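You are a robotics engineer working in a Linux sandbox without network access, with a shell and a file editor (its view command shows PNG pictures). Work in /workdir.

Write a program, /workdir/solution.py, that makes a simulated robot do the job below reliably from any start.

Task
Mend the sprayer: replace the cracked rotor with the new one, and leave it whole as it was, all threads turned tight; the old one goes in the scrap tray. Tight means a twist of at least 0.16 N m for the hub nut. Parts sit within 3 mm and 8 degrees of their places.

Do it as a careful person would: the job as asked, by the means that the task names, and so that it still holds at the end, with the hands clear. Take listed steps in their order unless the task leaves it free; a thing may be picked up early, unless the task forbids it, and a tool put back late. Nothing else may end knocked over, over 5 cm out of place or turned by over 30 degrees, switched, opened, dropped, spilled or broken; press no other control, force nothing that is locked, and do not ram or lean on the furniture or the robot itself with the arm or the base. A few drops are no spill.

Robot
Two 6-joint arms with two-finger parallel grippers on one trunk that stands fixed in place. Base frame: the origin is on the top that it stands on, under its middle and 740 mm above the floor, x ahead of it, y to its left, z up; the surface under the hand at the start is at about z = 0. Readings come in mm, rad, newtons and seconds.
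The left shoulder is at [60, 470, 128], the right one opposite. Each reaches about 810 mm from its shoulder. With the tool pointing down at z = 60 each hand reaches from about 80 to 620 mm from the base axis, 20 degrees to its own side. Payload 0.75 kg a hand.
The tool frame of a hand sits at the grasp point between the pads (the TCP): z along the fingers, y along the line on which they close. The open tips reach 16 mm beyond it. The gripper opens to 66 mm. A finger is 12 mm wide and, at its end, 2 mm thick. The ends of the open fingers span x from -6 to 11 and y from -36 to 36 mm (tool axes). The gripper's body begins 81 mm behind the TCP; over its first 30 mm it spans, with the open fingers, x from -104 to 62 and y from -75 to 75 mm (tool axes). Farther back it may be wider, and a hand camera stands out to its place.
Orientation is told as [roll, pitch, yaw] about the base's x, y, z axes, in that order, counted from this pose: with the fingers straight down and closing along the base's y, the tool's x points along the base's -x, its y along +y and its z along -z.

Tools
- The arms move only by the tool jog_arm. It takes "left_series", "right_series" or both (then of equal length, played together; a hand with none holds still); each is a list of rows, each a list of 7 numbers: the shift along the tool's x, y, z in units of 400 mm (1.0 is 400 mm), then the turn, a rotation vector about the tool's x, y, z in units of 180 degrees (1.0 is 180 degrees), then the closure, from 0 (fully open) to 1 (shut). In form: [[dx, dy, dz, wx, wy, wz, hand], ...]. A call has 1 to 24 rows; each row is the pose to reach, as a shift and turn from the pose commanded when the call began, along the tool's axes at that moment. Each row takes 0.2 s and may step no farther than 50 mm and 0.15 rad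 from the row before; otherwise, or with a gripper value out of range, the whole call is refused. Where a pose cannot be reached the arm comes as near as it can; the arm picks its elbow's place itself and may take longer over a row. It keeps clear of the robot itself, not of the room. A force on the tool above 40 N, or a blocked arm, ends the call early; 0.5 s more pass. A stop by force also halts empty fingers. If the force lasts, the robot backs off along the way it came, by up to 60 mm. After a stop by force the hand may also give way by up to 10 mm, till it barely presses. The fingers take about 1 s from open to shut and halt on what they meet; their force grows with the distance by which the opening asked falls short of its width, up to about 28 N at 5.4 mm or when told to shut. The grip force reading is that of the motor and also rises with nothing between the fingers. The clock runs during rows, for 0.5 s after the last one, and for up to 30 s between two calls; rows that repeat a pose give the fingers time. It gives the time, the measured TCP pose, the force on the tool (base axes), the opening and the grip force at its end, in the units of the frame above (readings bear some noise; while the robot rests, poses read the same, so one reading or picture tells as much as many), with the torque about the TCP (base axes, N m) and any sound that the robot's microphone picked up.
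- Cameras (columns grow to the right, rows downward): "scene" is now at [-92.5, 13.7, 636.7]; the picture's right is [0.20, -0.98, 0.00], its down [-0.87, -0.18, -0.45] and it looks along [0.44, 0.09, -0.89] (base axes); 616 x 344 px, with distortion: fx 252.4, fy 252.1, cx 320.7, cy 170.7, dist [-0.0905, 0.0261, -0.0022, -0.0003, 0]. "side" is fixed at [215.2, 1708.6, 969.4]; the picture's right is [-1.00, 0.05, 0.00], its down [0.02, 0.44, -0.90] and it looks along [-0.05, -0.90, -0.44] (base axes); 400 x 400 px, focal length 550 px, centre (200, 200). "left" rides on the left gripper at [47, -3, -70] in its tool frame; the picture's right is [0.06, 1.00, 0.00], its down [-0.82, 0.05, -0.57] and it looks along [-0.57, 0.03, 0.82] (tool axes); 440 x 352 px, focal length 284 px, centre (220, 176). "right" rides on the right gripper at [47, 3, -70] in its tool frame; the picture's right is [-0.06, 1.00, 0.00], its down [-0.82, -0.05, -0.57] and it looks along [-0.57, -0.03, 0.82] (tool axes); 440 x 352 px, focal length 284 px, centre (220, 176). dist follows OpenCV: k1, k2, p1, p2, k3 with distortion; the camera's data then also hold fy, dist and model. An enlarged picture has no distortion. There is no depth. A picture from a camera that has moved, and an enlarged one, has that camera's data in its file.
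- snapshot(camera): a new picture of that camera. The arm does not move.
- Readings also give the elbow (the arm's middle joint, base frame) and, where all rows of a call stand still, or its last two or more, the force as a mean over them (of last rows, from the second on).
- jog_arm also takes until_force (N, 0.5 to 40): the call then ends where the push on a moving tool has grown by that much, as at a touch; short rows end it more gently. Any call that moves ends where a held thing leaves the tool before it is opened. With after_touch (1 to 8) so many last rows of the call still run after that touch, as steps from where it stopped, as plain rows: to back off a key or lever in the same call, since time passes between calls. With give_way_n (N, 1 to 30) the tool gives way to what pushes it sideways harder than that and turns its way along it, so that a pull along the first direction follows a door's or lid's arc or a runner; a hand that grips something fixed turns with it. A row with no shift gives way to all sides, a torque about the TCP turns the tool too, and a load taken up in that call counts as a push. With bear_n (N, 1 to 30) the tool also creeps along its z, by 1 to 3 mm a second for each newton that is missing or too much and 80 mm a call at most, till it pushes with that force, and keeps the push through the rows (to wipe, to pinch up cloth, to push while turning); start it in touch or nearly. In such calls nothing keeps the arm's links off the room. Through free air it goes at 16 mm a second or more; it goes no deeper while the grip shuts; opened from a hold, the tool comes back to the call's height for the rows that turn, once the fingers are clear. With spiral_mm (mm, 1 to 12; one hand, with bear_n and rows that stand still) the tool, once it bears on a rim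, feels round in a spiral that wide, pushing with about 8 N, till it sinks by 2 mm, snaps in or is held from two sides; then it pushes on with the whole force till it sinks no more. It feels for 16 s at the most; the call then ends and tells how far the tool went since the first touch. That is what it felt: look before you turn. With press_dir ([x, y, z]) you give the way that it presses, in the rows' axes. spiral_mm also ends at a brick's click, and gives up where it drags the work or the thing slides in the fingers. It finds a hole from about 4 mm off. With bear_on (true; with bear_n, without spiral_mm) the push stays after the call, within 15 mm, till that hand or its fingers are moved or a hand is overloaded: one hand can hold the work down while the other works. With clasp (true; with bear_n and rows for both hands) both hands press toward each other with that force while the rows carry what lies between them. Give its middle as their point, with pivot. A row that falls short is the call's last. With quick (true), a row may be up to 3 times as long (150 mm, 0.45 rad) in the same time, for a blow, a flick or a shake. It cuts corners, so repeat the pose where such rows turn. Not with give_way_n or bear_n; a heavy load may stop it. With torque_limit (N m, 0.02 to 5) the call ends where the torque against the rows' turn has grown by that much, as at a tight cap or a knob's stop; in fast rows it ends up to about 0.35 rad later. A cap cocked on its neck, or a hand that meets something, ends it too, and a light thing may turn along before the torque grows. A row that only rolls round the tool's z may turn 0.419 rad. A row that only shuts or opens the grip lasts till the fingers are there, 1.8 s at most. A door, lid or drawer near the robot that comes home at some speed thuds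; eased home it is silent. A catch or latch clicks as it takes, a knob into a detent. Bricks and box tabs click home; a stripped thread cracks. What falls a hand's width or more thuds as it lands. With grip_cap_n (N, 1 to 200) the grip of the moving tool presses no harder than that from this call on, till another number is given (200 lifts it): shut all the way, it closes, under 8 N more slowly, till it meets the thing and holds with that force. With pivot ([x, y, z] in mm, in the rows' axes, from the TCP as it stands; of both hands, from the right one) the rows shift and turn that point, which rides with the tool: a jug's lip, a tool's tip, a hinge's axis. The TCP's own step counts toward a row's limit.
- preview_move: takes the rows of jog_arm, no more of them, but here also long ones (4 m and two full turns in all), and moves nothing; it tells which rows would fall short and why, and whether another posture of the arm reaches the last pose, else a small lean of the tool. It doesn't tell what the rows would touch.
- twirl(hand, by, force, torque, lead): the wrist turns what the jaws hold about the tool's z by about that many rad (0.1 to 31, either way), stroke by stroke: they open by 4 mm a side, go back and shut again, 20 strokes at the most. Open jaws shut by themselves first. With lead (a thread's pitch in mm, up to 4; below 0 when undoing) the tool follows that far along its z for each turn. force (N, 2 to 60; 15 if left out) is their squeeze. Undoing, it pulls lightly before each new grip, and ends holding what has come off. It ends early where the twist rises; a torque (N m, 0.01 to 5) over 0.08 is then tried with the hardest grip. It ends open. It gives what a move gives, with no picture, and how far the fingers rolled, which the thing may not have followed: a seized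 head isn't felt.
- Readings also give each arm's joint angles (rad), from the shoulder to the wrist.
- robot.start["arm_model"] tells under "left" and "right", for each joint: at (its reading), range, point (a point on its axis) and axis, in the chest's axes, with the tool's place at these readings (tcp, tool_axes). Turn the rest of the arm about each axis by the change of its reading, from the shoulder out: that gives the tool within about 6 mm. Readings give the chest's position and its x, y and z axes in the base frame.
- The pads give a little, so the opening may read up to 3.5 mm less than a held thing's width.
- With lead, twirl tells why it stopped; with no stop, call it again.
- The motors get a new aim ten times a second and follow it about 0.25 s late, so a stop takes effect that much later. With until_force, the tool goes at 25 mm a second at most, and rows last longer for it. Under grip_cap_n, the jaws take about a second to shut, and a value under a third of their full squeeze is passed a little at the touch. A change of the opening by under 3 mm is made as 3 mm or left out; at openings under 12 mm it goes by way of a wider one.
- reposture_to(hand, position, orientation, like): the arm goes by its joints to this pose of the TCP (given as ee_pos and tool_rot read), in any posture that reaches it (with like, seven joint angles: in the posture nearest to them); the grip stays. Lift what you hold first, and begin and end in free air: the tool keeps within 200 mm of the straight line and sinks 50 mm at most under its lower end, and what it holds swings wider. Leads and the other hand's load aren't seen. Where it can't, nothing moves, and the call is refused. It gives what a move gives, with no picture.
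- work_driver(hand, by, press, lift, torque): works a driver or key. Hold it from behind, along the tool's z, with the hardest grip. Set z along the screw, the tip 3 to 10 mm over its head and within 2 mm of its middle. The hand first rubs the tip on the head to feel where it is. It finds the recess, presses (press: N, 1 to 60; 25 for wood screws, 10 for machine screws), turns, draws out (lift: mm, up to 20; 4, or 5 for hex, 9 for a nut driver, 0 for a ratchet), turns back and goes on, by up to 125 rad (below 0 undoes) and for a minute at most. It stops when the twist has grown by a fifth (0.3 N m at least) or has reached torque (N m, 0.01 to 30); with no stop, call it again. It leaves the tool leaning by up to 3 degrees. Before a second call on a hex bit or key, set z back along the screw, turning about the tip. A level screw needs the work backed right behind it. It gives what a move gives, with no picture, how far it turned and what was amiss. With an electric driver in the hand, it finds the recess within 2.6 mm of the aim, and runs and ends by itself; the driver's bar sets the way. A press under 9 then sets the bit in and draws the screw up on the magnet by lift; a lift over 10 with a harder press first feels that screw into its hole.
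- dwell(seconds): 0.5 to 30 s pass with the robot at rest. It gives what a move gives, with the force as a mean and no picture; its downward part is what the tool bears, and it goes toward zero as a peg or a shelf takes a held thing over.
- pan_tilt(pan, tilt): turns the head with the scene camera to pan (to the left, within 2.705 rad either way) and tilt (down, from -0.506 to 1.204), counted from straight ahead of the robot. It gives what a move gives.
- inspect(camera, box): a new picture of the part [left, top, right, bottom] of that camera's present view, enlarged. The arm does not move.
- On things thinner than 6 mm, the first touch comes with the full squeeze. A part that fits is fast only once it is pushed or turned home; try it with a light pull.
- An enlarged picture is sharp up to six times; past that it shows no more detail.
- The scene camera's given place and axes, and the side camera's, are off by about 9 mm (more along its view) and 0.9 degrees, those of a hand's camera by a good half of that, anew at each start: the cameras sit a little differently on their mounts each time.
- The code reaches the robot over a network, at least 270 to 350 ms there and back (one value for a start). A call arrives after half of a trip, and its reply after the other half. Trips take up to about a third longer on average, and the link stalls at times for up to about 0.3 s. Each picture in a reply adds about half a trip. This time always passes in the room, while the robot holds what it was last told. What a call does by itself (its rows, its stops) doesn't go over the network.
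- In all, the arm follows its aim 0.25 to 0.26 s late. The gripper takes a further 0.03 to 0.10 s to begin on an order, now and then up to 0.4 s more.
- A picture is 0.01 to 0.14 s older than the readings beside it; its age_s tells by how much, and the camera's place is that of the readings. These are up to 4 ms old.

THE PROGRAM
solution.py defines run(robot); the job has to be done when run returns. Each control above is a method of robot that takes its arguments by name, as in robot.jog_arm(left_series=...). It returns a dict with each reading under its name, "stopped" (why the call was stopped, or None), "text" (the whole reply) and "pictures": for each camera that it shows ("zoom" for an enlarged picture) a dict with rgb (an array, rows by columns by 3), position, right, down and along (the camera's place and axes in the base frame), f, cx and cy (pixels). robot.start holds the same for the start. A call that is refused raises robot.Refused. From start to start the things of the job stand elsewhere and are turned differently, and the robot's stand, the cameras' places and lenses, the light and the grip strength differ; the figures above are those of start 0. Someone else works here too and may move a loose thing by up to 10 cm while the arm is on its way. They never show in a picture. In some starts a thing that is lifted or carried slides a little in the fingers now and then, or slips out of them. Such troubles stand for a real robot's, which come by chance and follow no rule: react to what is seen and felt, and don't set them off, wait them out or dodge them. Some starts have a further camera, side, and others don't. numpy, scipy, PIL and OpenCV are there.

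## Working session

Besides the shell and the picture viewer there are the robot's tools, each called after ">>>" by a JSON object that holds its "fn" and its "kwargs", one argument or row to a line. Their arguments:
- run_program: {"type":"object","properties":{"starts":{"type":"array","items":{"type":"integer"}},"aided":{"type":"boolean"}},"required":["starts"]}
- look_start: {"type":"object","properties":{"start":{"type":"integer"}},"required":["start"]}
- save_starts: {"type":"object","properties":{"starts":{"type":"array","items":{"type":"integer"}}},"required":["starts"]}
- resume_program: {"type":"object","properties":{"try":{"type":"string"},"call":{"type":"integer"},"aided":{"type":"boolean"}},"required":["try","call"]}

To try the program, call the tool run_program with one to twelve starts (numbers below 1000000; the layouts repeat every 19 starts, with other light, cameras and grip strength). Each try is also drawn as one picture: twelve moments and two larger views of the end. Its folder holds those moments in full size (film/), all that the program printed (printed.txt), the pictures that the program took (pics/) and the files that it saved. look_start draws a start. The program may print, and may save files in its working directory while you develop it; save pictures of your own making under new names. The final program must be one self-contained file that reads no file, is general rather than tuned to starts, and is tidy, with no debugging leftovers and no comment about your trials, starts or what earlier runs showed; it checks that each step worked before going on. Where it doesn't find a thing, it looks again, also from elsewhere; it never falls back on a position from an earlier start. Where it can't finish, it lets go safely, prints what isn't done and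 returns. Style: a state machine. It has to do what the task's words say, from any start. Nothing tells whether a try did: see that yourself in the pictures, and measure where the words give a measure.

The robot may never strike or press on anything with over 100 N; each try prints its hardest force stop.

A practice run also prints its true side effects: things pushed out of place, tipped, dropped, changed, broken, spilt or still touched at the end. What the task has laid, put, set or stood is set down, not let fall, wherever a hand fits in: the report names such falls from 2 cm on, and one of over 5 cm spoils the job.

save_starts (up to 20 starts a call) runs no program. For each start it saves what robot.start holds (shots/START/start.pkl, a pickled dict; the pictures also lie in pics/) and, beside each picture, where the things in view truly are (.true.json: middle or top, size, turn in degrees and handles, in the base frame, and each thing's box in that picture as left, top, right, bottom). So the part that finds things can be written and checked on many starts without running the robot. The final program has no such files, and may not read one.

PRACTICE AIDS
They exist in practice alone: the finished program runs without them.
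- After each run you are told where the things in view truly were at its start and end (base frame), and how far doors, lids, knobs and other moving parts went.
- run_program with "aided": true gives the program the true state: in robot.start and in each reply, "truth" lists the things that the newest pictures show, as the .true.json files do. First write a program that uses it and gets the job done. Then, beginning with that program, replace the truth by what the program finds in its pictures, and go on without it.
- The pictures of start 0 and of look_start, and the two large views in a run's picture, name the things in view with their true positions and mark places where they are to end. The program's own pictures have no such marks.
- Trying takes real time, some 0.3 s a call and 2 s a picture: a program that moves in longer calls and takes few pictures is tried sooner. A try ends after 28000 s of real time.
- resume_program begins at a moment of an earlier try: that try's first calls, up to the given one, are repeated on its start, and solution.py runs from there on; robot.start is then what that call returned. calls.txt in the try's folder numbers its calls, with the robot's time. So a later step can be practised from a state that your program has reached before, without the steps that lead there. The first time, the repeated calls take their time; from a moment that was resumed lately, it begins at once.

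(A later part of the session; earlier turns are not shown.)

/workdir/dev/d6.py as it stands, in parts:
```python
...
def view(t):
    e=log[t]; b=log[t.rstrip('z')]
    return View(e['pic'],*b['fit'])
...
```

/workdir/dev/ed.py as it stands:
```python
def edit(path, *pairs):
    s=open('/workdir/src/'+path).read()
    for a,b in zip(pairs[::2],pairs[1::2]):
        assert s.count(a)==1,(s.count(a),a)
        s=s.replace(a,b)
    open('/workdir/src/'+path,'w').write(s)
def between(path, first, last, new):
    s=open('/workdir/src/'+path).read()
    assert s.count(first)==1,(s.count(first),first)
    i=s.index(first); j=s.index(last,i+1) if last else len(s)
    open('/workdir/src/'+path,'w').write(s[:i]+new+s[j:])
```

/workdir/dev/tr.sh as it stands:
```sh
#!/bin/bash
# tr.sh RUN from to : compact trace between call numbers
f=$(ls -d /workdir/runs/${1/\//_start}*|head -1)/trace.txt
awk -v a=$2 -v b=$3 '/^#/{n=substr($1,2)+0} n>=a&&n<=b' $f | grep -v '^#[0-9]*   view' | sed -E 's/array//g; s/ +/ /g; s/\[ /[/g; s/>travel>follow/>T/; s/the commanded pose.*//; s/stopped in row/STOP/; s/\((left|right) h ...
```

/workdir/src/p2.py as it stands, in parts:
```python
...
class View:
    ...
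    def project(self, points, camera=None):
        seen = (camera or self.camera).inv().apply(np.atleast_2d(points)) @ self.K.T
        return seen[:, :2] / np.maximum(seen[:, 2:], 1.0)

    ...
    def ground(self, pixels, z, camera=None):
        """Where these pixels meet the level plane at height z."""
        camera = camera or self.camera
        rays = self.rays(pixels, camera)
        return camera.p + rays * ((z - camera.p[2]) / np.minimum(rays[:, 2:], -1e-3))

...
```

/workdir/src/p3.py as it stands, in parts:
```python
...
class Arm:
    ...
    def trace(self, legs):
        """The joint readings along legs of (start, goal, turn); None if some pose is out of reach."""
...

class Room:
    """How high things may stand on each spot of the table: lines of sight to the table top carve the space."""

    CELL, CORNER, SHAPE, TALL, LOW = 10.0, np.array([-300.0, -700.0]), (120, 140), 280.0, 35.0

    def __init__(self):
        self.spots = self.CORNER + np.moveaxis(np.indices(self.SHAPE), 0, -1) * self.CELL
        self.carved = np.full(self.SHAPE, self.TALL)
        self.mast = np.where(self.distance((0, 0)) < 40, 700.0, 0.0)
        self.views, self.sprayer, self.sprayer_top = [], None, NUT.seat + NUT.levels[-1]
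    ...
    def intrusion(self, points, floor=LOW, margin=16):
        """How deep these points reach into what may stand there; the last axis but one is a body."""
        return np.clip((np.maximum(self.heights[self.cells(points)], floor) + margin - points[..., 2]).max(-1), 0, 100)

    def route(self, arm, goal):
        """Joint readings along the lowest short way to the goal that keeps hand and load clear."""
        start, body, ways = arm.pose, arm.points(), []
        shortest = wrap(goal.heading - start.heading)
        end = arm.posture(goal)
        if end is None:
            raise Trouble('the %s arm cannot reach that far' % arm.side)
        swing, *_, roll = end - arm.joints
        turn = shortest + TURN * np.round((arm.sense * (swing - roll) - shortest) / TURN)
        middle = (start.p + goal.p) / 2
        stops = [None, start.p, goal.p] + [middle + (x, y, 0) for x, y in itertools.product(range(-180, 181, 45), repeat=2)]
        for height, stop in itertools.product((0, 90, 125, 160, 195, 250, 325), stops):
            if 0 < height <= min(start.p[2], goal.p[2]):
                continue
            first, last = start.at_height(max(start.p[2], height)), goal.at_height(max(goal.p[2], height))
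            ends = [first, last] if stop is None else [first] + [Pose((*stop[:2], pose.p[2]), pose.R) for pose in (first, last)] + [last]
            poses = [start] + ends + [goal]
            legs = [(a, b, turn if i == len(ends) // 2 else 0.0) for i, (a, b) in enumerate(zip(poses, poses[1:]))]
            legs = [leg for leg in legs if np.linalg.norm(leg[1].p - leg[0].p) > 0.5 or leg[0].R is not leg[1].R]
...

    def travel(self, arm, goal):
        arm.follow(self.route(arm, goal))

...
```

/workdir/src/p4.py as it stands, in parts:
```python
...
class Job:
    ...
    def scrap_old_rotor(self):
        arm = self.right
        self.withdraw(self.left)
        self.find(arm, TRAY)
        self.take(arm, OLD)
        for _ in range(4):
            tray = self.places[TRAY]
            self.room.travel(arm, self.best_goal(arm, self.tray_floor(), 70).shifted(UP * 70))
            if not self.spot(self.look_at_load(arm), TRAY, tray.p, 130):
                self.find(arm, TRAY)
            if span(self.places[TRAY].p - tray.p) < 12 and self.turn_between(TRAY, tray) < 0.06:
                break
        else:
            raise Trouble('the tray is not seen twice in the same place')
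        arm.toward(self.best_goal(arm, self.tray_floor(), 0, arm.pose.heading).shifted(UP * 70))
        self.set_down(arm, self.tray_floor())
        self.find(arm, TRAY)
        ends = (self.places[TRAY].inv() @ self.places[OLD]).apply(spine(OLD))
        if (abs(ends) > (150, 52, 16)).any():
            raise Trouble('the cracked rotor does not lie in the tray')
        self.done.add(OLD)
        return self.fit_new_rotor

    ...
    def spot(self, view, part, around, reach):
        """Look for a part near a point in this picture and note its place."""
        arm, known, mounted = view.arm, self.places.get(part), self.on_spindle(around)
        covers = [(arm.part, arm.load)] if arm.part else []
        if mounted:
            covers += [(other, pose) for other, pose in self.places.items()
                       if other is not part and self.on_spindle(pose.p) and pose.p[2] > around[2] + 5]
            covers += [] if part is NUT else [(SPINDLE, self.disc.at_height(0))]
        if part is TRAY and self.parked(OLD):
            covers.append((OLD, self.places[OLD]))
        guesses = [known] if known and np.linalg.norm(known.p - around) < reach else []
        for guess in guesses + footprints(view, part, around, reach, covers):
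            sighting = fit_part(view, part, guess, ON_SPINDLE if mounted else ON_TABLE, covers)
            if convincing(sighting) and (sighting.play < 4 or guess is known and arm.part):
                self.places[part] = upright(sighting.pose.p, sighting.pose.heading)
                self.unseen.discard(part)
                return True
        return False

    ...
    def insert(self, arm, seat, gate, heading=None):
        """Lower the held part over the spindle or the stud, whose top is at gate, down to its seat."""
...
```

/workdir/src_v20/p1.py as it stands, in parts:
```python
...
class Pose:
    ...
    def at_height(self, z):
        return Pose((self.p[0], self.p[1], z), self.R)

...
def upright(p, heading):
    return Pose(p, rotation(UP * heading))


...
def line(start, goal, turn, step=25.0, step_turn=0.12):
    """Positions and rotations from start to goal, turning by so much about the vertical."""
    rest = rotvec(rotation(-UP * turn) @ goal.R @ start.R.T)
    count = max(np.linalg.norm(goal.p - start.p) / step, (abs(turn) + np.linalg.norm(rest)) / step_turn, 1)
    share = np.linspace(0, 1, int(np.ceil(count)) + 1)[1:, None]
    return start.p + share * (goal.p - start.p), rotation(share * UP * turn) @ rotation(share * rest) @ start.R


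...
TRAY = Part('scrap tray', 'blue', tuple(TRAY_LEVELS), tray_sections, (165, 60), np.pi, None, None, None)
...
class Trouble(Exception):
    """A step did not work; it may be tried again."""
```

```bash
cd /workdir && python3 dev/show.py 023/76 43 35 -m blue && cp v/a.png v/b.png && python3 dev/show.py 023/90 43 35 40 && grep "scrap tray" runs/023_start{76,90,55,80,86}/trace.txt | cut -c1-170 | awk 'NR<=60' | sed 's/trace.txt: *//' | awk -F/ '{c[$2 ~ /76/ ? "a" : $2]++; print}' | head -60
```

```text
runs/023_start76/fit v0 scrap tray [ 189.  -271.3   -1.8] h169 t(0.1 0.0) edged 0.98 fill 1.00 spill 0.05 play 0.6  TRUE [185.0, -268.0, 18.0] y-11.0 t0
runs/023_start76/fit v35 scrap tray [ 192.8 -268.4   -9.2] h169 t(0.1 0.8) edged 0.77 fill 1.00 spill 0.08 play 0.6  TRUE [185.0, -268.0, 18.0] y-11.0 t0
runs/023_start76/fit v40 scrap tray [ 181.3 -267.1   -2.2] h169 t(-0.3 0.9) edged 0.89 fill 1.00 spill 0.18 play 0.5  TRUE [185.0, -268.0, 18.0] y-11.0 t0
runs/023_start76/fit v43 scrap tray [ 195.6 -267.8  -13.4] h169 t(0.1 -0.3) edged 0.82 fill 1.00 spill 0.20 play 0.6  TRUE [185.0, -268.0, 18.0] y-11.0 t0
runs/023_start76/fit v44 scrap tray [ 195.3 -267.8  -13.3] h169 t(-0.1 -0.4) edged 0.84 fill 1.00 spill 0.22 play 0.6  TRUE [185.0, -268.0, 18.0] y-11.0 t
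runs/023_start76/fit v49 scrap tray [ 181.1 -267.2   -2.1] h169 t(-0.4 0.8) edged 0.96 fill 1.00 spill 0.21 play 0.4  TRUE [185.0, -268.0, 18.0] y-11.0 t0
runs/023_start76/fit v50 scrap tray [ 181.7 -267.3   -1.8] h168 t(-0.5 0.9) edged 0.91 fill 1.00 spill 0.22 play 0.5  TRUE [185.0, -268.0, 18.0] y-11.0 t0
runs/023_start76/fit v53 scrap tray [ 195.7 -267.8  -13.2] h169 t(0.0 -0.3) edged 0.82 fill 1.00 spill 0.21 play 0.6  TRUE [185.0, -268.0, 18.0] y-11.0 t0
runs/023_start76/fit v54 scrap tray [ 195.4 -268.   -13.1] h169 t(0.0 -0.3) edged 0.80 fill 1.00 spill 0.21 play 0.6  TRUE [185.0, -268.0, 18.0] y-11.0 t0
runs/023_start76/fit v59 scrap tray [ 181.1 -267.4   -2. ] h169 t(-0.5 0.9) edged 0.95 fill 1.00 spill 0.21 play 0.5  TRUE [185.0, -268.0, 18.0] y-11.0 t0
runs/023_start76/fit v60 scrap tray [ 181.7 -267.3   -1.9] h169 t(-0.5 0.9) edged 0.89 fill 1.00 spill 0.21 play 0.5  TRUE [185.0, -268.0, 18.0] y-11.0 t0
runs/023_start76/fit v63 scrap tray [ 195.1 -267.6  -12.8] h169 t(0.1 -0.3) edged 0.83 fill 1.00 spill 0.20 play 0.6  TRUE [185.0, -268.0, 18.0] y-11.0 t0
runs/023_start76/fit v64 scrap tray [ 195.6 -268.1  -13.2] h169 t(-0.0 -0.3) edged 0.81 fill 1.00 spill 0.21 play 0.6  TRUE [185.0, -268.0, 18.0] y-11.0 t
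runs/023_start76/fit v69 scrap tray [ 195.4 -267.9  -13.5] h169 t(-0.0 -0.4) edged 0.78 fill 1.00 spill 0.21 play 0.6  TRUE [185.0, -268.0, 18.0] y-11.0 t
runs/023_start76/fit v74 scrap tray [ 181.  -267.3   -2. ] h169 t(-0.4 0.8) edged 0.93 fill 1.00 spill 0.21 play 0.5  TRUE [185.0, -268.0, 18.0] y-11.0 t0
runs/023_start76/fit v75 scrap tray [ 182.  -267.3   -1.8] h168 t(-0.5 0.9) edged 0.91 fill 1.00 spill 0.21 play 0.5  TRUE [185.0, -268.0, 18.0] y-11.0 t0
runs/023_start76/fit v78 scrap tray [ 195.7 -267.5  -13. ] h169 t(0.0 -0.3) edged 0.80 fill 1.00 spill 0.20 play 0.6  TRUE [185.0, -268.0, 18.0] y-11.0 t0
runs/023_start76/fit v79 scrap tray [ 195.2 -267.7  -13.2] h169 t(0.1 -0.3) edged 0.80 fill 1.00 spill 0.22 play 0.6  TRUE [185.0, -268.0, 18.0] y-11.0 t0
runs/023_start76/fit v84 scrap tray [ 181.4 -267.3   -1.9] h169 t(-0.5 0.8) edged 0.95 fill 1.00 spill 0.21 play 0.4  TRUE [185.0, -268.0, 18.0] y-11.0 t0
runs/023_start76/fit v85 scrap tray [ 181.5 -267.    -1.8] h168 t(-0.6 0.9) edged 0.92 fill 1.00 spill 0.22 play 0.5  TRUE [185.0, -268.0, 18.0] y-11.0 t0
runs/023_start76/fit v88 scrap tray [ 195.1 -267.7  -13. ] h169 t(0.1 -0.2) edged 0.82 fill 1.00 spill 0.18 play 0.6  TRUE [185.0, -268.0, 18.0] y-11.0 t0
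runs/023_start90/fit v0 scrap tray [ 315.2 -235.9   -3.6] h174 t(0.3 1.4) edged 0.74 fill 1.00 spill 0.00 play 0.5  TRUE [313.0, -238.0, 18.0] y-6.0 t0
runs/023_start90/fit v35 scrap tray [ 318.7 -235.4   -5.7] h174 t(-0.1 -0.1) edged 0.72 fill 1.00 spill 0.07 play 0.6  TRUE [313.0, -238.0, 18.0] y-6.0 t0
runs/023_start90/fit v40 scrap tray [ 325.7 -234.4   -9.3] h174 t(-0.4 -0.1) edged 0.87 fill 1.00 spill 0.35 play 0.6  TRUE [313.0, -238.0, 18.0] y-6.0 t0
runs/023_start90/fit v43 scrap tray [ 323.5 -233.9  -17.2] h174 t(0.1 -0.2) edged 0.81 fill 0.99 spill 0.24 play 0.6  TRUE [314.0, -238.0, 18.0] y-6.0 t0
runs/023_start90/fit v44 scrap tray [ 323.7 -233.8  -17.2] h174 t(-0.2 -0.3) edged 0.83 fill 0.99 spill 0.25 play 0.6  TRUE [314.0, -238.0, 18.0] y-6.0 t0
runs/023_start90/fit v49 scrap tray [ 308.2 -230.7   -6.3] h174 t(-0.2 0.3) edged 0.87 fill 1.00 spill 0.16 play 0.5  TRUE [314.0, -238.0, 18.0] y-6.0 t0
runs/023_start90/fit v50 scrap tray [ 309.6 -230.    -8.4] h174 t(0.1 -0.5) edged 0.95 fill 1.00 spill 0.31 play 0.5  TRUE [314.0, -238.0, 18.0] y-6.0 t0
runs/023_start90/fit v53 scrap tray [ 324.8 -233.3  -17.1] h174 t(-0.2 -0.3) edged 0.79 fill 0.99 spill 0.23 play 0.6  TRUE [314.0, -238.0, 18.0] y-6.0 t0
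runs/023_start90/fit v54 scrap tray [ 323.7 -233.1  -17.2] h174 t(-0.1 -0.2) edged 0.81 fill 0.99 spill 0.25 play 0.6  TRUE [314.0, -238.0, 18.0] y-6.0 t0
runs/023_start90/fit v59 scrap tray [ 308.5 -230.5   -6.2] h174 t(-0.1 0.3) edged 0.90 fill 0.99 spill 0.17 play 0.5  TRUE [314.0, -238.0, 18.0] y-6.0 t0
runs/023_start90/fit v60 scrap tray [ 309.4 -230.9   -6.5] h174 t(-0.1 0.4) edged 0.82 fill 1.00 spill 0.14 play 0.5  TRUE [314.0, -238.0, 18.0] y-6.0 t0
runs/023_start90/fit v63 scrap tray [ 324.6 -233.6  -16.8] h174 t(-0.0 -0.2) edged 0.81 fill 0.98 spill 0.23 play 0.6  TRUE [314.0, -238.0, 18.0] y-6.0 t0
runs/023_start90/fit v64 scrap tray [ 323.6 -233.2  -16.9] h174 t(0.1 -0.3) edged 0.83 fill 0.99 spill 0.25 play 0.6  TRUE [314.0, -238.0, 18.0] y-6.0 t0
runs/023_start90/fit v69 scrap tray [ 308.7 -230.7   -6.1] h174 t(-0.2 0.3) edged 0.87 fill 0.99 spill 0.16 play 0.5  TRUE [314.0, -238.0, 18.0] y-6.0 t0
runs/023_start90/fit v70 scrap tray [ 309.4 -230.7   -6.3] h174 t(-0.2 0.3) edged 0.80 fill 0.99 spill 0.14 play 0.5  TRUE [314.0, -238.0, 18.0] y-6.0 t0
runs/023_start90/fit v73 scrap tray [ 324.8 -233.4  -16.9] h174 t(-0.0 -0.2) edged 0.83 fill 0.99 spill 0.22 play 0.6  TRUE [314.0, -238.0, 18.0] y-6.0 t0
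runs/023_start90/fit v74 scrap tray [ 324.1 -233.   -17.1] h174 t(-0.0 -0.3) edged 0.83 fill 0.99 spill 0.25 play 0.7  TRUE [314.0, -238.0, 18.0] y-6.0 t0
runs/023_start90/fit v79 scrap tray [ 308.3 -230.4   -6.3] h174 t(-0.1 0.3) edged 0.86 fill 1.00 spill 0.16 play 0.5  TRUE [314.0, -238.0, 18.0] y-6.0 t0
runs/023_start90/fit v80 scrap tray [ 309.6 -229.7   -8.4] h174 t(0.1 -0.5) edged 0.96 fill 0.99 spill 0.31 play 0.5  TRUE [314.0, -238.0, 18.0] y-6.0 t0
runs/023_start90/fit v83 scrap tray [ 324.8 -233.3  -17.2] h174 t(-0.1 -0.2) edged 0.82 fill 0.99 spill 0.24 play 0.6  TRUE [314.0, -238.0, 18.0] y-6.0 t0
runs/023_start90/fit v84 scrap tray [ 324.  -233.2  -17. ] h174 t(-0.1 -0.3) edged 0.83 fill 0.99 spill 0.24 play 0.6  TRUE [314.0, -238.0, 18.0] y-6.0 t0
runs/023_start90/fit v89 scrap tray [ 308.7 -230.1   -6.2] h174 t(-0.2 0.3) edged 0.89 fill 0.99 spill 0.17 play 0.5  TRUE [314.0, -238.0, 18.0] y-6.0 t0
runs/023_start90/fit v90 scrap tray [ 309.6 -230.    -8.7] h174 t(0.1 -0.5) edged 0.95 fill 0.99 spill 0.31 play 0.5  TRUE [314.0, -238.0, 18.0] y-6.0 t0
runs/023_start90/fit v93 scrap tray [ 325.2 -233.4  -17.3] h174 t(-0.1 -0.3) edged 0.77 fill 0.98 spill 0.24 play 0.6  TRUE [314.0, -238.0, 18.0] y-6.0 t0
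runs/023_start55/fit v0 scrap tray [ 357.5 -308.8   -3.2] h10 t(0.1 0.1) edged 0.98 fill 1.00 spill 0.10 play 0.8  TRUE [360.0, -307.0, 18.0] y10.0 t0
runs/023_start55/fit v35 scrap tray [ 355.  -307.    -4.8] h10 t(-0.4 0.2) edged 0.91 fill 1.00 spill 0.01 play 0.5  TRUE [360.0, -307.0, 18.0] y10.0 t0
runs/023_start55/fit v40 scrap tray [ 360.1 -304.5   -1.1] h10 t(-0.0 0.3) edged 0.72 fill 0.98 spill 0.10 play 2.0  TRUE [360.0, -307.0, 18.0] y10.0 t0
runs/023_start55/fit v43 scrap tray [ 354.6 -306.3   -4.4] h9 t(-0.3 0.2) edged 0.90 fill 0.96 spill 0.02 play 0.5  TRUE [360.0, -307.0, 18.0] y10.0 t0
runs/023_start80/fit v0 scrap tray [ 122.4 -223.4   -7.7] h1 t(-0.1 0.3) edged 0.96 fill 1.00 spill 0.00 play 0.7  TRUE [119.0, -221.0, 18.0] y1.0 t0
runs/023_start80/fit v35 scrap tray [ 119.9 -224.1   -7.2] h1 t(-0.1 -0.0) edged 0.89 fill 1.00 spill 0.05 play 0.7  TRUE [119.0, -221.0, 18.0] y1.0 t0
runs/023_start80/fit v40 scrap tray [ 126.9 -223.4   -4.1] h1 t(0.8 0.1) edged 0.86 fill 1.00 spill 0.21 play 0.6  TRUE [119.0, -221.0, 18.0] y1.0 t0
runs/023_start80/fit v43 scrap tray [ 119.7 -223.5   -8.4] h1 t(-0.1 -0.0) edged 0.86 fill 1.00 spill 0.06 play 0.6  TRUE [119.0, -221.0, 18.0] y1.0 t0
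runs/023_start86/fit v0 scrap tray [ 185.6 -229.    -4.8] h5 t(-0.3 1.5) edged 0.88 fill 1.00 spill 0.01 play 0.5  TRUE [186.0, -228.0, 18.0] y6.0 t0
runs/023_start86/fit v35 scrap tray [ 184.2 -229.4   -6.1] h6 t(-0.1 -0.0) edged 0.89 fill 1.00 spill 0.07 play 0.6  TRUE [186.0, -228.0, 18.0] y6.0 t0
runs/023_start86/fit v40 scrap tray [ 190.9 -228.3   -4.2] h6 t(0.1 -0.1) edged 0.88 fill 0.99 spill 0.21 play 0.7  TRUE [186.0, -228.0, 18.0] y6.0 t0
runs/023_start86/fit v43 scrap tray [ 184.8 -228.8   -7.5] h6 t(0.0 -0.1) edged 0.87 fill 1.00 spill 0.08 play 0.5  TRUE [186.0, -228.0, 18.0] y6.0 t0
```

View /workdir/v/a.png

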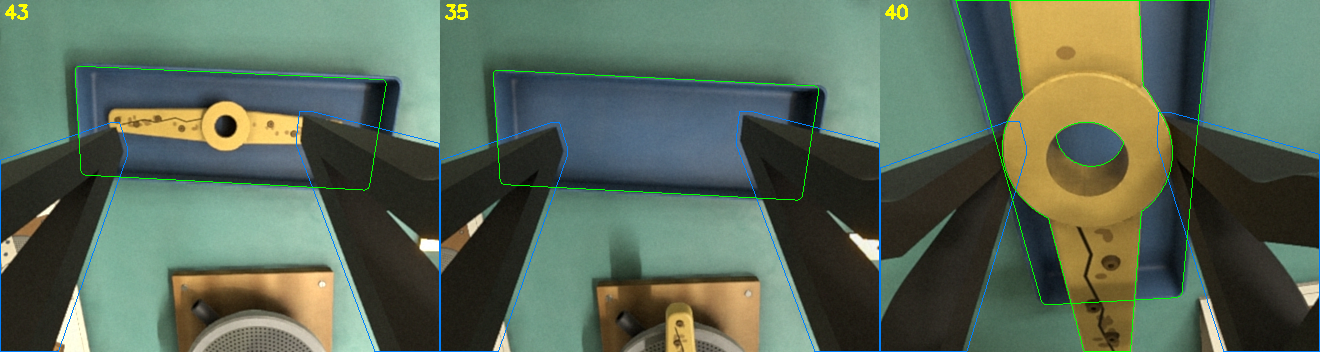

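```bash
cd /workdir && python3 - <<'E'
import sys; sys.path.insert(0,'dev'); from ed import *
between('p3.py','''        middle = (start.p + goal.p) / 2
''','''    def travel(''','''        around = (start.p + goal.p) / 2 + [(x, y, 0) for x, y in itertools.product(range(-180, 181, 45), repeat=2)]
        for height, stop in itertools.product((0, 90, 125, 160, 195, 250, 325), [None, start.p, goal.p, *around]):
            if 0 < height <= min(start.p[2], goal.p[2]):
                continue
            first, last = (pose.at_height(max(pose.p[2], height)) for pose in (start, goal))
            stops = [] if stop is None else [Pose((*stop[:2], pose.p[2]), pose.R) for pose in (first, last)]
            poses = [start, first, *stops, last, goal]
            legs = [(a, b, turn if i == len(poses) // 2 - 1 else 0.0) for i, (a, b) in enumerate(zip(poses, poses[1:]))]
            ways.append((sum(np.linalg.norm(leg[1].p - leg[0].p) + 30 for leg in filter(moves, legs)), legs))
        best, least = None, np.inf
        for length, legs in sorted(ways, key=lambda way: way[0]):
            if length >= least:
                break
            # The first and the last leg are vertical, and so meet nothing.
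            cost = length + 20 * sum(self.intrusion(p[:, None] + body @ R.transpose(0, 2, 1)).sum()
                                     for p, R in (line(*leg) for leg in filter(moves, legs[1:-1])))
            traced = arm.trace(filter(moves, legs)) if cost < least else None
            if traced is not None:
                best, least = traced, cost
        if best is None:
            raise Trouble('the %s arm finds no way there' % arm.side)
        return best

''')
edit('p3.py','''class Room:
''','''def moves(leg):
    start, goal, _ = leg
    return np.linalg.norm(goal.p - start.p) > 0.5 or start.R is not goal.R


class Room:
''')
edit('p4.py',
'''        if (abs(ends) > (150, 52, 16)).any():
''','''        if (abs(ends) > (150, 52, 18)).any():
''',
'''                self.places[part] = upright(sighting.pose.p, sighting.pose.heading)
''','''                point = view.ground(view.project(sighting.pose.p), 0)[0] if part is TRAY else sighting.pose.p
                self.places[part] = upright(point, sighting.pose.heading)
''')
E
grep -n "recover" runs/023_start81/trace.txt | head -1 | cut -c1-20
```

```text
373:#251 485s l reco
```

```bash
cd /workdir && dev/tr.sh 023/81 196 275 190 | grep -v "disc v"
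```

```text
#196 348s l fit_new_rotor>grasp>approach n1 | [516.2 216.7 83.7] h-91 t(-0.6 -0.0) f[-6.1 3. -0.3] mz0.00 o65.8 q7 -1.12
#197 350s l fit_new_rotor>find>T n5 | [518.4 218.4 199.7] h-90 t(0.4 -0.1) f[-7.1 3.1 -3.4] mz-0.04 o65.8 q7 -1.12
 fit v45 new rotor [532.7 186.1 1.7] h81 t(0.1 0.1) edged 0.38 fill 0.77 spill 0.55 play 1.1 TRUE [225.0, 367.0, 11.0] y66.0 t0
 fit v45 new rotor [514.9 38.6 -2. ] h86 t(-0.1 0.0) edged 0.41 fill 0.80 spill 0.35 play 3.3 TRUE [225.0, 367.0, 11.0] y66.0 t0
 fit v45 new rotor [575.1 16.5 -2.4] h102 t(-0.0 -0.2) edged 0.32 fill 0.95 spill 0.60 play 2.4 TRUE [225.0, 367.0, 11.0] y66.0 t0
 fit v45 new rotor [583.8 -173. -0.8] h85 t(0.0 -0.2) edged 0.34 fill 0.96 spill 0.68 play 3.5 TRUE [225.0, 367.0, 11.0] y66.0 t0
 fit v45 new rotor [341.3 26.2 59.8] h57 t(0.0 -0.0) edged 0.28 fill 0.54 spill 0.05 play 2.2 TRUE [225.0, 367.0, 11.0] y66.0 t0
 fit v45 new rotor [359.8 51.8 73.2] h58 t(-0.0 0.0) edged 0.25 fill 0.45 spill 0.00 play 2.7 TRUE [225.0, 367.0, 11.0] y66.0 t0
#199 358s l fit_new_rotor>find>T n10 | [341.4 216.5 195.8] h-90 t(-0.3 0.7) f[3.7 -2.8 1.2] mz0.01 o65.8 q7 -0.87
#200 361s l fit_new_rotor>find>T n11 | [340.6 219. 195.4] h-158 t(-0.7 -0.1) f[1.9 -1.9 -1.3] mz0.02 o65.8 q7 -2.06
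#201 364s l fit_new_rotor>find>T n10 | [518.8 222. 200.2] h-159 t(-0.2 -0.1) f[-7.6 3.2 -2.8] mz0.02 o65.8 q7 -2.31
 fit v46 new rotor [534.6 208.4 -1.5] h82 t(-0.0 0.1) edged 0.38 fill 0.73 spill 0.45 play 1.0 TRUE [225.0, 367.0, 11.0] y66.0 t0
 fit v46 new rotor [200.1 37.5 1.3] h41 t(0.0 0.0) edged 0.26 fill 0.81 spill 0.44 play 2.7 TRUE [225.0, 367.0, 11.0] y66.0 t0
 fit v46 new rotor [270.8 -24.7 -2.1] h31 t(0.0 -0.0) edged 0.28 fill 0.71 spill 0.43 play 2.0 TRUE [225.0, 367.0, 11.0] y66.0 t0
 fit v46 new rotor [550.9 125.5 1.4] h86 t(0.0 0.0) edged 0.26 fill 0.79 spill 0.84 play 1.1 TRUE [225.0, 367.0, 11.0] y66.0 t0
 fit v46 new rotor [315.3 9.4 58.2] h11 t(0.1 0.0) edged 0.23 fill 0.67 spill 0.26 play 3.1 TRUE [225.0, 367.0, 11.0] y66.0 t0
 fit v46 new rotor [257.1 79.9 56.7] h50 t(-0.0 -0.0) edged 0.24 fill 0.60 spill 0.25 play 2.6 TRUE [225.0, 367.0, 11.0] y66.0 t0
 fit v46 new rotor [300.2 90. 60.2] h36 t(0.0 0.0) edged 0.31 fill 0.57 spill 0.32 play 1.9 TRUE [225.0, 367.0, 11.0] y66.0 t0
 fit v46 new rotor [340. 27.7 71.7] h24 t(-0.0 0.1) edged 0.25 fill 0.61 spill 0.26 play 2.5 TRUE [225.0, 367.0, 11.0] y66.0 t0
 fit v46 new rotor [283.2 91.5 73.5] h58 t(-0.0 -0.0) edged 0.14 fill 0.53 spill 0.19 play 3.0 TRUE [225.0, 367.0, 11.0] y66.0 t0
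 fit v46 new rotor [323.3 115.4 75.8] h34 t(-0.0 -0.0) edged 0.14 fill 0.51 spill 0.31 play 3.2 TRUE [225.0, 367.0, 11.0] y66.0 t0
 fit v46 new rotor [310.4 89.7 119.3] h40 t(0.0 0.1) edged 0.25 fill 0.68 spill 0.40 play 2.7 TRUE [225.0, 367.0, 11.0] y66.0 t0
 fit v46 new rotor [336.2 50.8 119.9] h30 t(-0.0 0.0) edged 0.21 fill 0.61 spill 0.31 play 5.7 TRUE [225.0, 367.0, 11.0] y66.0 t0
 fit v46 new rotor [317.1 127. 117.5] h10 t(-0.0 0.0) edged 0.22 fill 0.57 spill 0.34 play 1.3 TRUE [225.0, 367.0, 11.0] y66.0 t0
#203 372s l fit_new_rotor>find>T n10 | [340.6 263.7 196.1] h-158 t(-0.9 -0.2) f[3.9 -2.2 1.8] mz0.00 o65.8 q7 -2.17
#204 376s l fit_new_rotor>find>T n13 | [340.3 263.1 176.5] h-90 t(-0.3 -16.7) f[3.6 -2.3 0.2] mz-0.05 o65.8 q7 -1.20
#205 378s l fit_new_rotor>find>T n9 | [517.8 216.6 178.9] h-90 t(0.1 -17.1) f[-5.9 2.3 -1.4] mz0.03 o65.8 q7 -1.22
 fit v47 new rotor [532.8 183.3 3.9] h80 t(-0.1 0.1) edged 0.40 fill 0.63 spill 0.47 play 1.5 TRUE [225.0, 367.0, 11.0] y66.0 t0
 fit v47 new rotor [524.1 46.4 3.8] h90 t(-0.0 0.1) edged 0.39 fill 0.79 spill 0.59 play 1.9 TRUE [225.0, 367.0, 11.0] y66.0 t0
 fit v47 new rotor [586.8 -358.1 -1. ] h105 t(-0.0 0.1) edged 0.29 fill 0.88 spill 0.53 play 6.1 TRUE [225.0, 367.0, 11.0] y66.0 t0
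 fit v47 new rotor [559.9 46.3 1.2] h93 t(0.0 -0.1) edged 0.33 fill 0.71 spill 0.69 play 1.4 TRUE [225.0, 367.0, 11.0] y66.0 t0
#207 385s l fit_new_rotor>find>T n12 | [262.5 226.7 320.8] h-90 t(-0.7 15.3) f[1.3 -0.5 -1.4] mz-0.02 o65.8 q7 -0.71
 fit v48 new rotor [490.8 207. -2.4] h80 t(-0.0 -0.0) edged 0.34 fill 0.07 spill 0.42 play 4.3 TRUE [225.0, 367.0, 11.0] y66.0 t0
 fit v48 new rotor [536.3 203.5 -0. ] h87 t(-0.0 -0.0) edged 0.64 fill 0.97 spill 0.03 play 2.9 TRUE [225.0, 367.0, 11.0] y66.0 t0
#209 390s l fit_new_rotor>approach>T n10 | [263.1 224.1 94.8] h-93 t(1.0 -1.0) f[-0.7 -0.8 0.9] mz0.01 o65.8 q7 -0.78
#210 393s l fit_new_rotor>approach>T n13 | [533.3 198.4 94.3] h-93 t(0.5 -1.1) f[-7.2 2.5 -0.2] mz0.02 o65.8 q7 -1.15
 fit v49 new rotor [542.5 205.3 14. ] h90 t(0.1 0.4) edged 0.16 fill 0.58 spill 0.55 play 0.8 TRUE [225.0, 367.0, 11.0] y66.0 t0
 fit v49 new rotor [585.1 91. 2.8] h84 t(0.0 0.2) edged 0.17 fill 0.80 spill 0.62 play 1.3 TRUE [225.0, 367.0, 11.0] y66.0 t0
 fit v49 new rotor [541.6 152.6 8. ] h85 t(-0.0 0.0) edged 0.28 fill 0.71 spill 0.43 play 0.9 TRUE [225.0, 367.0, 11.0] y66.0 t0
 fit v49 new rotor [535.8 107.1 6.3] h85 t(-0.0 -0.0) edged 0.39 fill 0.77 spill 0.41 play 1.1 TRUE [225.0, 367.0, 11.0] y66.0 t0
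#212 397s l fit_new_rotor>grasp>approach n1 | [533.8 198. 94.3] h-93 t(0.5 -1.1) f[-6.8 2.6 -0.6] mz0.02 o65.6 q7 -1.15
#213 399s l fit_new_rotor>find>T n4 | [538.3 205.5 165.3] h-90 t(-1.5 -16.1) f[3.4 -1.1 -0.1] mz0.03 o65.8 q7 -1.19
 fit v50 new rotor [545.9 180.7 3. ] h79 t(-0.0 0.1) edged 0.42 fill 0.60 spill 0.49 play 1.0 TRUE [225.0, 367.0, 11.0] y66.0 t0
 fit v50 new rotor [532.9 37.5 1.5] h89 t(0.0 0.1) edged 0.39 fill 0.78 spill 0.56 play 1.9 TRUE [225.0, 367.0, 11.0] y66.0 t0
 fit v50 new rotor [538.9 -96. -0. ] h100 t(0.0 0.2) edged 0.38 fill 0.79 spill 0.62 play 2.3 TRUE [225.0, 367.0, 11.0] y66.0 t0
 fit v50 new rotor [567.1 46. -1.7] h91 t(-0.0 0.1) edged 0.35 fill 0.69 spill 0.68 play 1.2 TRUE [225.0, 367.0, 11.0] y66.0 t0
#215 406s l fit_new_rotor>find>T n13 | [256.9 229.4 325.1] h-90 t(1.4 14.2) f[1.6 -2.5 0.3] mz0.00 o65.8 q7 -0.70
 fit v51 new rotor [548.4 200.2 0.5] h85 t(0.0 -0.0) edged 0.61 fill 0.97 spill 0.06 play 3.0 TRUE [225.0, 367.0, 11.0] y66.0 t0
#217 410s l fit_new_rotor>approach>T n10 | [257.8 231.4 97.1] h-95 t(0.7 -0.6) f[0.2 -0.6 1.1] mz-0.01 o65.8 q7 -0.81
#218 414s l fit_new_rotor>approach>T n15 | [543.2 191.8 93.5] h-95 t(-0.2 -0.7) f[-9. 3.2 0.4] mz-0.01 o65.6 q7 -1.18
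 fit v52 new rotor [552.1 198.3 13.8] h93 t(0.2 0.4) edged 0.16 fill 0.58 spill 0.54 play 1.0 TRUE [225.0, 367.0, 11.0] y66.0 t0
 fit v52 new rotor [584.9 77. 3.3] h91 t(0.1 -0.1) edged 0.22 fill 0.55 spill 0.71 play 0.6 TRUE [225.0, 367.0, 11.0] y66.0 t0
 fit v52 new rotor [554. 107. 19.1] h90 t(-0.0 0.3) edged 0.40 fill 0.75 spill 0.40 play 0.8 TRUE [225.0, 367.0, 11.0] y66.0 t0
 fit v52 new rotor [554.8 140.3 4.3] h89 t(-0.0 0.1) edged 0.29 fill 0.72 spill 0.42 play 1.2 TRUE [225.0, 367.0, 11.0] y66.0 t0
#220 417s l fit_new_rotor>grasp>approach n1 | [543.5 191.8 93.5] h-95 t(-0.2 -0.7) f[-8.5 2.5 1.7] mz0.00 o65.3 q7 -1.18
#221 419s l fit_new_rotor>find>T n4 | [553.5 207.7 160.6] h-89 t(-1.4 -16.1) f[1.6 0.1 -1.5] mz0.01 o65.8 q7 -1.19
 fit v53 new rotor [556.3 160.7 1.2] h83 t(0.1 -0.1) edged 0.39 fill 0.63 spill 0.52 play 1.0 TRUE [225.0, 367.0, 11.0] y66.0 t0
 fit v53 new rotor [563.7 -109.8 -1. ] h102 t(0.0 0.2) edged 0.42 fill 0.80 spill 0.63 play 2.9 TRUE [225.0, 367.0, 11.0] y66.0 t0
 fit v53 new rotor [622. -344.9 1.7] h92 t(0.0 -0.1) edged 0.43 fill 1.00 spill 0.64 play 7.2 TRUE [225.0, 367.0, 11.0] y66.0 t0
 fit v53 new rotor [550. 20.6 1.3] h91 t(0.0 0.2) edged 0.40 fill 0.77 spill 0.50 play 1.8 TRUE [225.0, 367.0, 11.0] y66.0 t0
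#223 427s l fit_new_rotor>find>T n14 | [256. 228.5 330.1] h-90 t(1.7 13.9) f[1.9 -2.4 0.2] mz-0.03 o65.8 q7 -0.70
 fit v54 new rotor [557.1 193.2 2.4] h89 t(-0.0 -0.0) edged 0.64 fill 0.96 spill 0.08 play 3.3 TRUE [225.0, 367.0, 11.0] y66.0 t0
#225 431s l fit_new_rotor>approach>T n4 | [225.1 299.9 332.5] h-90 t(1.7 13.6) f[2. -1.8 2.5] mz0.01 o65.8 q7 -0.74
#226 434s l fit_new_rotor>approach>T n10 | [224.2 298.9 97. ] h-90 t(0.5 -0.6) f[-0.3 -0.4 2.3] mz-0.03 o65.8 q7 -0.81
#227 438s l fit_new_rotor>approach>T n18 | [551.6 190.2 92.7] h-91 t(-0.5 -0.7) f[-7.6 3. -0.7] mz-0.01 o65.6 q7 -1.12
 fit v55 new rotor [565.1 174.4 9.2] h88 t(0.0 0.3) edged 0.21 fill 0.73 spill 0.43 play 0.9 TRUE [225.0, 367.0, 11.0] y66.0 t0
 fit v55 new rotor [612.7 72.4 3.1] h93 t(-0.0 -0.0) edged 0.20 fill 0.83 spill 0.61 play 1.5 TRUE [225.0, 367.0, 11.0] y66.0 t0
 fit v55 new rotor [566.4 96. 10.5] h93 t(-0.1 0.3) edged 0.39 fill 0.80 spill 0.43 play 0.8 TRUE [225.0, 367.0, 11.0] y66.0 t0
 fit v55 new rotor [566. 160.8 19.6] h88 t(-0.1 1.0) edged 0.24 fill 0.70 spill 0.49 play 0.9 TRUE [225.0, 367.0, 11.0] y66.0 t0
#229 441s l fit_new_rotor>grasp>approach n1 | [551.9 190. 92.7] h-91 t(-0.5 -0.7) f[-8.4 2.1 1.1] mz0.05 o65.6 q7 -1.12
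#230 444s l fit_new_rotor>find>T n4 | [560.7 196.6 160.7] h-89 t(-1.6 -16.1) f[1.8 -0.5 -2.2] mz0.05 o65.8 q7 -1.15
 fit v56 new rotor [567.1 153.7 0.5] h86 t(0.1 -0.0) edged 0.37 fill 0.64 spill 0.52 play 1.1 TRUE [225.0, 367.0, 11.0] y66.0 t0
 fit v56 new rotor [590. -118.7 -1.3] h105 t(0.1 0.2) edged 0.41 fill 0.81 spill 0.61 play 2.8 TRUE [225.0, 367.0, 11.0] y66.0 t0
 fit v56 new rotor [660.3 -345.7 0.1] h95 t(-0.0 0.0) edged 0.40 fill 1.00 spill 0.67 play 7.7 TRUE [225.0, 367.0, 11.0] y66.0 t0
 fit v56 new rotor [613.2 -31.2 -0.4] h99 t(0.0 0.2) edged 0.24 fill 0.88 spill 0.80 play 3.0 TRUE [225.0, 367.0, 11.0] y66.0 t0
#232 451s l fit_new_rotor>find>T n15 | [255.7 226.7 326.7] h-90 t(1.5 14.4) f[0.2 -1.2 -2.1] mz-0.02 o65.8 q7 -0.69
 fit v57 new rotor [565.7 195.6 3.1] h92 t(-0.0 -0.0) edged 0.59 fill 0.97 spill 0.04 play 4.2 TRUE [225.0, 367.0, 11.0] y66.0 t0
 fit v57 new rotor [567.5 181.8 0.3] h92 t(-0.0 -0.0) edged 0.67 fill 0.97 spill 0.04 play 8.1 TRUE [225.0, 367.0, 11.0] y66.0 t0
 fit v57 new rotor [565.8 233. 0.2] h90 t(-0.0 0.0) edged 0.58 fill 0.94 spill 0.13 play 4.6 TRUE [225.0, 367.0, 11.0] y66.0 t0
 fit v57 new rotor [568.9 295.4 0.7] h86 t(-0.0 0.0) edged 0.60 fill 0.95 spill 0.20 play 7.9 TRUE [225.0, 367.0, 11.0] y66.0 t0
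 fit v57 new rotor [232.4 76.4 60.6] h62 t(-0.1 -0.0) edged 0.22 fill 0.52 spill 0.20 play 1.8 TRUE [225.0, 367.0, 11.0] y66.0 t0
 fit v57 new rotor [381.8 55.6 61.1] h35 t(-0.0 -0.0) edged 0.28 fill 0.51 spill 0.31 play 2.2 TRUE [225.0, 367.0, 11.0] y66.0 t0
 fit v57 new rotor [250.6 16.1 61.8] h87 t(0.1 0.1) edged 0.23 fill 0.53 spill 0.36 play 1.9 TRUE [225.0, 367.0, 11.0] y66.0 t0
 fit v57 new rotor [370.6 87.9 71.6] h56 t(-0.0 -0.1) edged 0.17 fill 0.48 spill 0.15 play 2.5 TRUE [225.0, 367.0, 11.0] y66.0 t0
 fit v57 new rotor [236.8 88. 75.4] h61 t(-0.1 0.0) edged 0.20 fill 0.50 spill 0.18 play 1.8 TRUE [225.0, 367.0, 11.0] y66.0 t0
 fit v57 new rotor [243. 32.2 72.8] h82 t(0.0 -0.1) edged 0.22 fill 0.54 spill 0.32 play 2.1 TRUE [225.0, 367.0, 11.0] y66.0 t0
 fit v57 new rotor [355.5 107.8 118.8] h53 t(-0.1 0.0) edged 0.14 fill 0.40 spill 0.09 play 2.3 TRUE [225.0, 367.0, 11.0] y66.0 t0
 fit v57 new rotor [353. 71.2 118.5] h19 t(-0.1 0.0) edged 0.22 fill 0.45 spill 0.22 play 2.1 TRUE [225.0, 367.0, 11.0] y66.0 t0
#234 456s l fit_new_rotor>find>T n6 | [118. 269.3 328.4] h-90 t(1.1 16.7) f[1.1 -4.2 2.1] mz-0.01 o65.8 q7 -0.28
 fit v58 new rotor [216.1 365.5 1.7] h65 t(0.3 0.2) edged 0.98 fill 0.98 spill 0.00 play 0.9 TRUE [225.0, 367.0, 11.0] y66.0 t0
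#236 463s l fit_new_rotor>approach>T n22 | [203.4 361.8 260.4] h46 t(0.6 2.8) f[1.2 -1.2 1.7] mz-0.01 o65.8 q7 1.36
#237 464s l fit_new_rotor>approach>T n3 | [215.7 372.2 250.9] h65 t(0.2 0.5) f[0.2 -0.5 2. ] mz0.02 o65.8 q7 1.64
#238 466s l fit_new_rotor>approach>T n7 | [214. 374.9 92.7] h65 t(-0.2 0.6) f[-1. 0.3 1.2] mz0.03 o65.8 q7 1.64
 fit v59 new rotor [216.8 362.6 1.1] h66 t(-0.1 0.3) edged 0.97 fill 0.97 spill 0.00 play 0.2 TRUE [225.0, 367.0, 11.0] y66.0 t0
#240 470s l fit_new_rotor>approach>toward n8 until | [219.7 364.5 47.7] h66 t(0.1 -0.2) f[0. -0.6 2.2] mz0.02 o65.8 q7 1.70
 fit v60 new rotor [217. 363.4 1.3] h66 t(0.1 -0.1) edged 0.97 fill 0.93 spill 0.00 play 0.1 TRUE [225.0, 367.0, 11.0] y66.0 t0
#242 472s l fit_new_rotor>approach>toward n4 until | [218.6 365.6 23.3] h66 t(-0.1 -0.3) f[0.4 0.2 2.5] mz0.01 o65.8 q7 1.70
 fit v61 new rotor [217.7 363.5 0.7] h66 t(0.1 0.1) edged 0.95 fill 0.92 spill 0.00 play 0.1 TRUE [225.0, 367.0, 11.0] y66.0 t0
#244 474s l fit_new_rotor>settle>toward n1 | [218. 365.8 22. ] h66 t(-0.1 -0.1) f[0.1 -0.8 1.7] mz-0.02 o65.8 q7 1.70
#245 476s l fit_new_rotor>close_on>grip n2 | [217.7 366.2 21.4] h66 t(0.0 -0.0) f[0.3 -1.7 2.6] mz-0.01 o51.0 q7 1.69
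#246 477s l fit_new_rotor>lift>toward n4 | [213.8 368.8 36.8] h65 t(0.9 0.1) f[-0.3 -0.5 -4. ] mz-0.05 o51.0 q7 1.68
#247 479s l fit_new_rotor>lift>toward n5 | [216.9 366.3 58.2] h66 t(0.4 -0.1) f[0.4 -0.7 -3.8] mz0.02 o51.0 q7 1.69
#248 480s l fit_new_rotor>lift>toward n3 | [217. 366.6 70.5] h66 t(-0.2 0.0) f[0.5 -0.3 -3.3] mz-0.01 o51.0 q7 1.69
 fit v62 new rotor [217.2 364.3 50.3] h66 t(-0.3 -0.0) edged 0.90 fill 0.95 spill 0.01 play 0.1 hold [2.2 0.1 20.6] TRUE [225.0, 367.0, 61.0] y66.0 t0
#250 483s l fit_new_rotor>insert>T n5 | [215.6 365.7 153.5] h65 t(-0.2 0.1) f[0.7 -0.4 -2.3] mz-0.03 o0.9 q7 1.69 STOP 4 the held thing left the tool; the comman
#251 485s l recover>release>grip n2 | [215.9 365.6 153.7] h65 t(-0.3 0.1) f[-0.3 0.3 1. ] mz0.00 o65.6 q7 1.70 
#252 487s l recover n2 until | [213.9 366.5 165.8] h65 t(0.6 0.0) f[0.4 -0.8 -2.2] mz0.00 o65.6 q7 1.69 
#253 488s l recover>find>T n2 | [212.2 322.5 168.3] h65 t(0.4 -0.3) f[-2. 2.4 -0.9] mz0.03 o65.6 q7 1.88 
#254 493s l recover>find>T n22 | [213. 320.7 232.5] h-66 t(0.4 18.7) f[-1.9 1.6 -0.9] mz0.01 o65.6 q7 -0.34 
#255 495s l recover>find>T n4 | [214.4 319.8 241.8] h-90 t(0.1 22.9) f[0.3 1. -2.1] mz-0.03 o65.6 q7 -0.66 
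#256 496s l recover>find>T n2 | [215.5 360.5 242.5] h-90 t(0.3 22.6) f[2.1 -3.1 1.8] mz0.01 o65.6 q7 -0.77 
 fit v63 new rotor [207.1 367.1 4.3] h65 t(0.2 0.0) edged 0.96 fill 0.96 spill 0.00 play 0.7 TRUE [216.0, 370.0, 11.0] y66.0 t0
#258 498s l fit_new_rotor>release>grip n2 | [215.4 360.8 242.1] h-90 t(0.3 22.6) f[1. -3. 1.4] mz0.05 o65.6 q7 -0.77
#259 500s l fit_new_rotor>approach>T n2 | [252. 363.3 241. ] h-90 t(0.0 22.6) f[-0.8 0.9 -0.9] mz0.01 o65.6 q7 -0.88
#260 502s l fit_new_rotor>approach>T n7 | [257.6 364.3 94.9] h-114 t(0.7 22.6) f[-0.6 0.4 2.1] mz0.07 o65.6 q7 -1.03
#261 503s l fit_new_rotor>approach>T n3 | [209.5 362.3 89.4] h-115 t(0.4 23.3) f[2.5 -2.3 -1.1] mz-0.06 o65.6 q7 -0.89
 fit v64 new rotor [208.4 368.5 1.9] h66 t(-0.0 -0.0) edged 0.97 fill 0.95 spill 0.00 play 0.3 TRUE [216.0, 370.0, 11.0] y66.0 t0
#263 507s l fit_new_rotor>approach>toward n8 until | [205. 361.9 51.9] h-114 t(0.3 22.7) f[-0.5 -0.4 2.2] mz0.02 o65.6 q7 -0.81
#264 508s l fit_new_rotor>settle>toward n1 | [205.2 363.8 46.3] h-114 t(0.4 23.0) f[-0.6 0.2 1.7] mz0.07 o65.6 q7 -0.80
 fit v65 new rotor [209. 368.9 1. ] h66 t(-0.0 0.4) edged 0.88 fill 0.96 spill 0.00 play 0.2 TRUE [216.0, 370.0, 11.0] y66.0 t0
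#266 510s l fit_new_rotor>approach>toward n5 until | [205.6 361.2 23.9] h-114 t(0.2 23.1) f[-0.3 -0.2 1.7] mz0.04 o65.6 q7 -0.75
#267 511s l fit_new_rotor>settle>toward n1 | [206.5 361.4 21.3] h-114 t(0.0 23.2) f[-0.1 -0.3 1.6] mz0.05 o65.6 q7 -0.75
#268 512s l fit_new_rotor>settle>toward n1 | [207. 364.8 19.3] h-115 t(-0.6 23.0) f[0.5 -2.1 -0.6] mz0.01 o65.6 q7 -0.77
#269 513s l fit_new_rotor>settle>toward n1 | [207.7 364.5 19.1] h-114 t(0.0 22.9) f[0.8 -1.4 0.6] mz0.05 o65.6 q7 -0.76
#270 514s l fit_new_rotor>settle>toward n1 | [207.6 364.5 18.9] h-114 t(-0.1 22.9) f[0.6 -0.9 0.1] mz0.04 o65.6 q7 -0.76
#271 515s l fit_new_rotor>settle>toward n1 | [206.2 363.2 18.8] h-115 t(-0.1 22.7) f[1. -1.1 -1.9] mz-0.03 o65.6 q7 -0.76
 fit v66 new rotor [208.9 369.1 1.3] h66 t(0.1 0.2) edged 0.92 fill 0.93 spill 0.00 play 0.1 TRUE [216.0, 370.0, 11.0] y66.0 t0
#273 518s l fit_new_rotor>close_on>grip n2 | [205.8 362.8 18.8] h-114 t(0.1 22.8) f[0.5 -2.1 -0.9] mz-0.02 o51.0 q7 -0.75
#274 520s l fit_new_rotor>lift>toward n4 | [200.6 367.4 36.5] h-114 t(-0.8 23.0) f[0.5 0.4 -4. ] mz0.00 o51.0 q7 -0.79
#275 522s l fit_new_rotor>lift>toward n5 | [205.3 362.1 54. ] h-115 t(-0.2 22.7) f[0.6 -1.7 -3.7] mz-0.01 o51.0 q7 -0.84
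```

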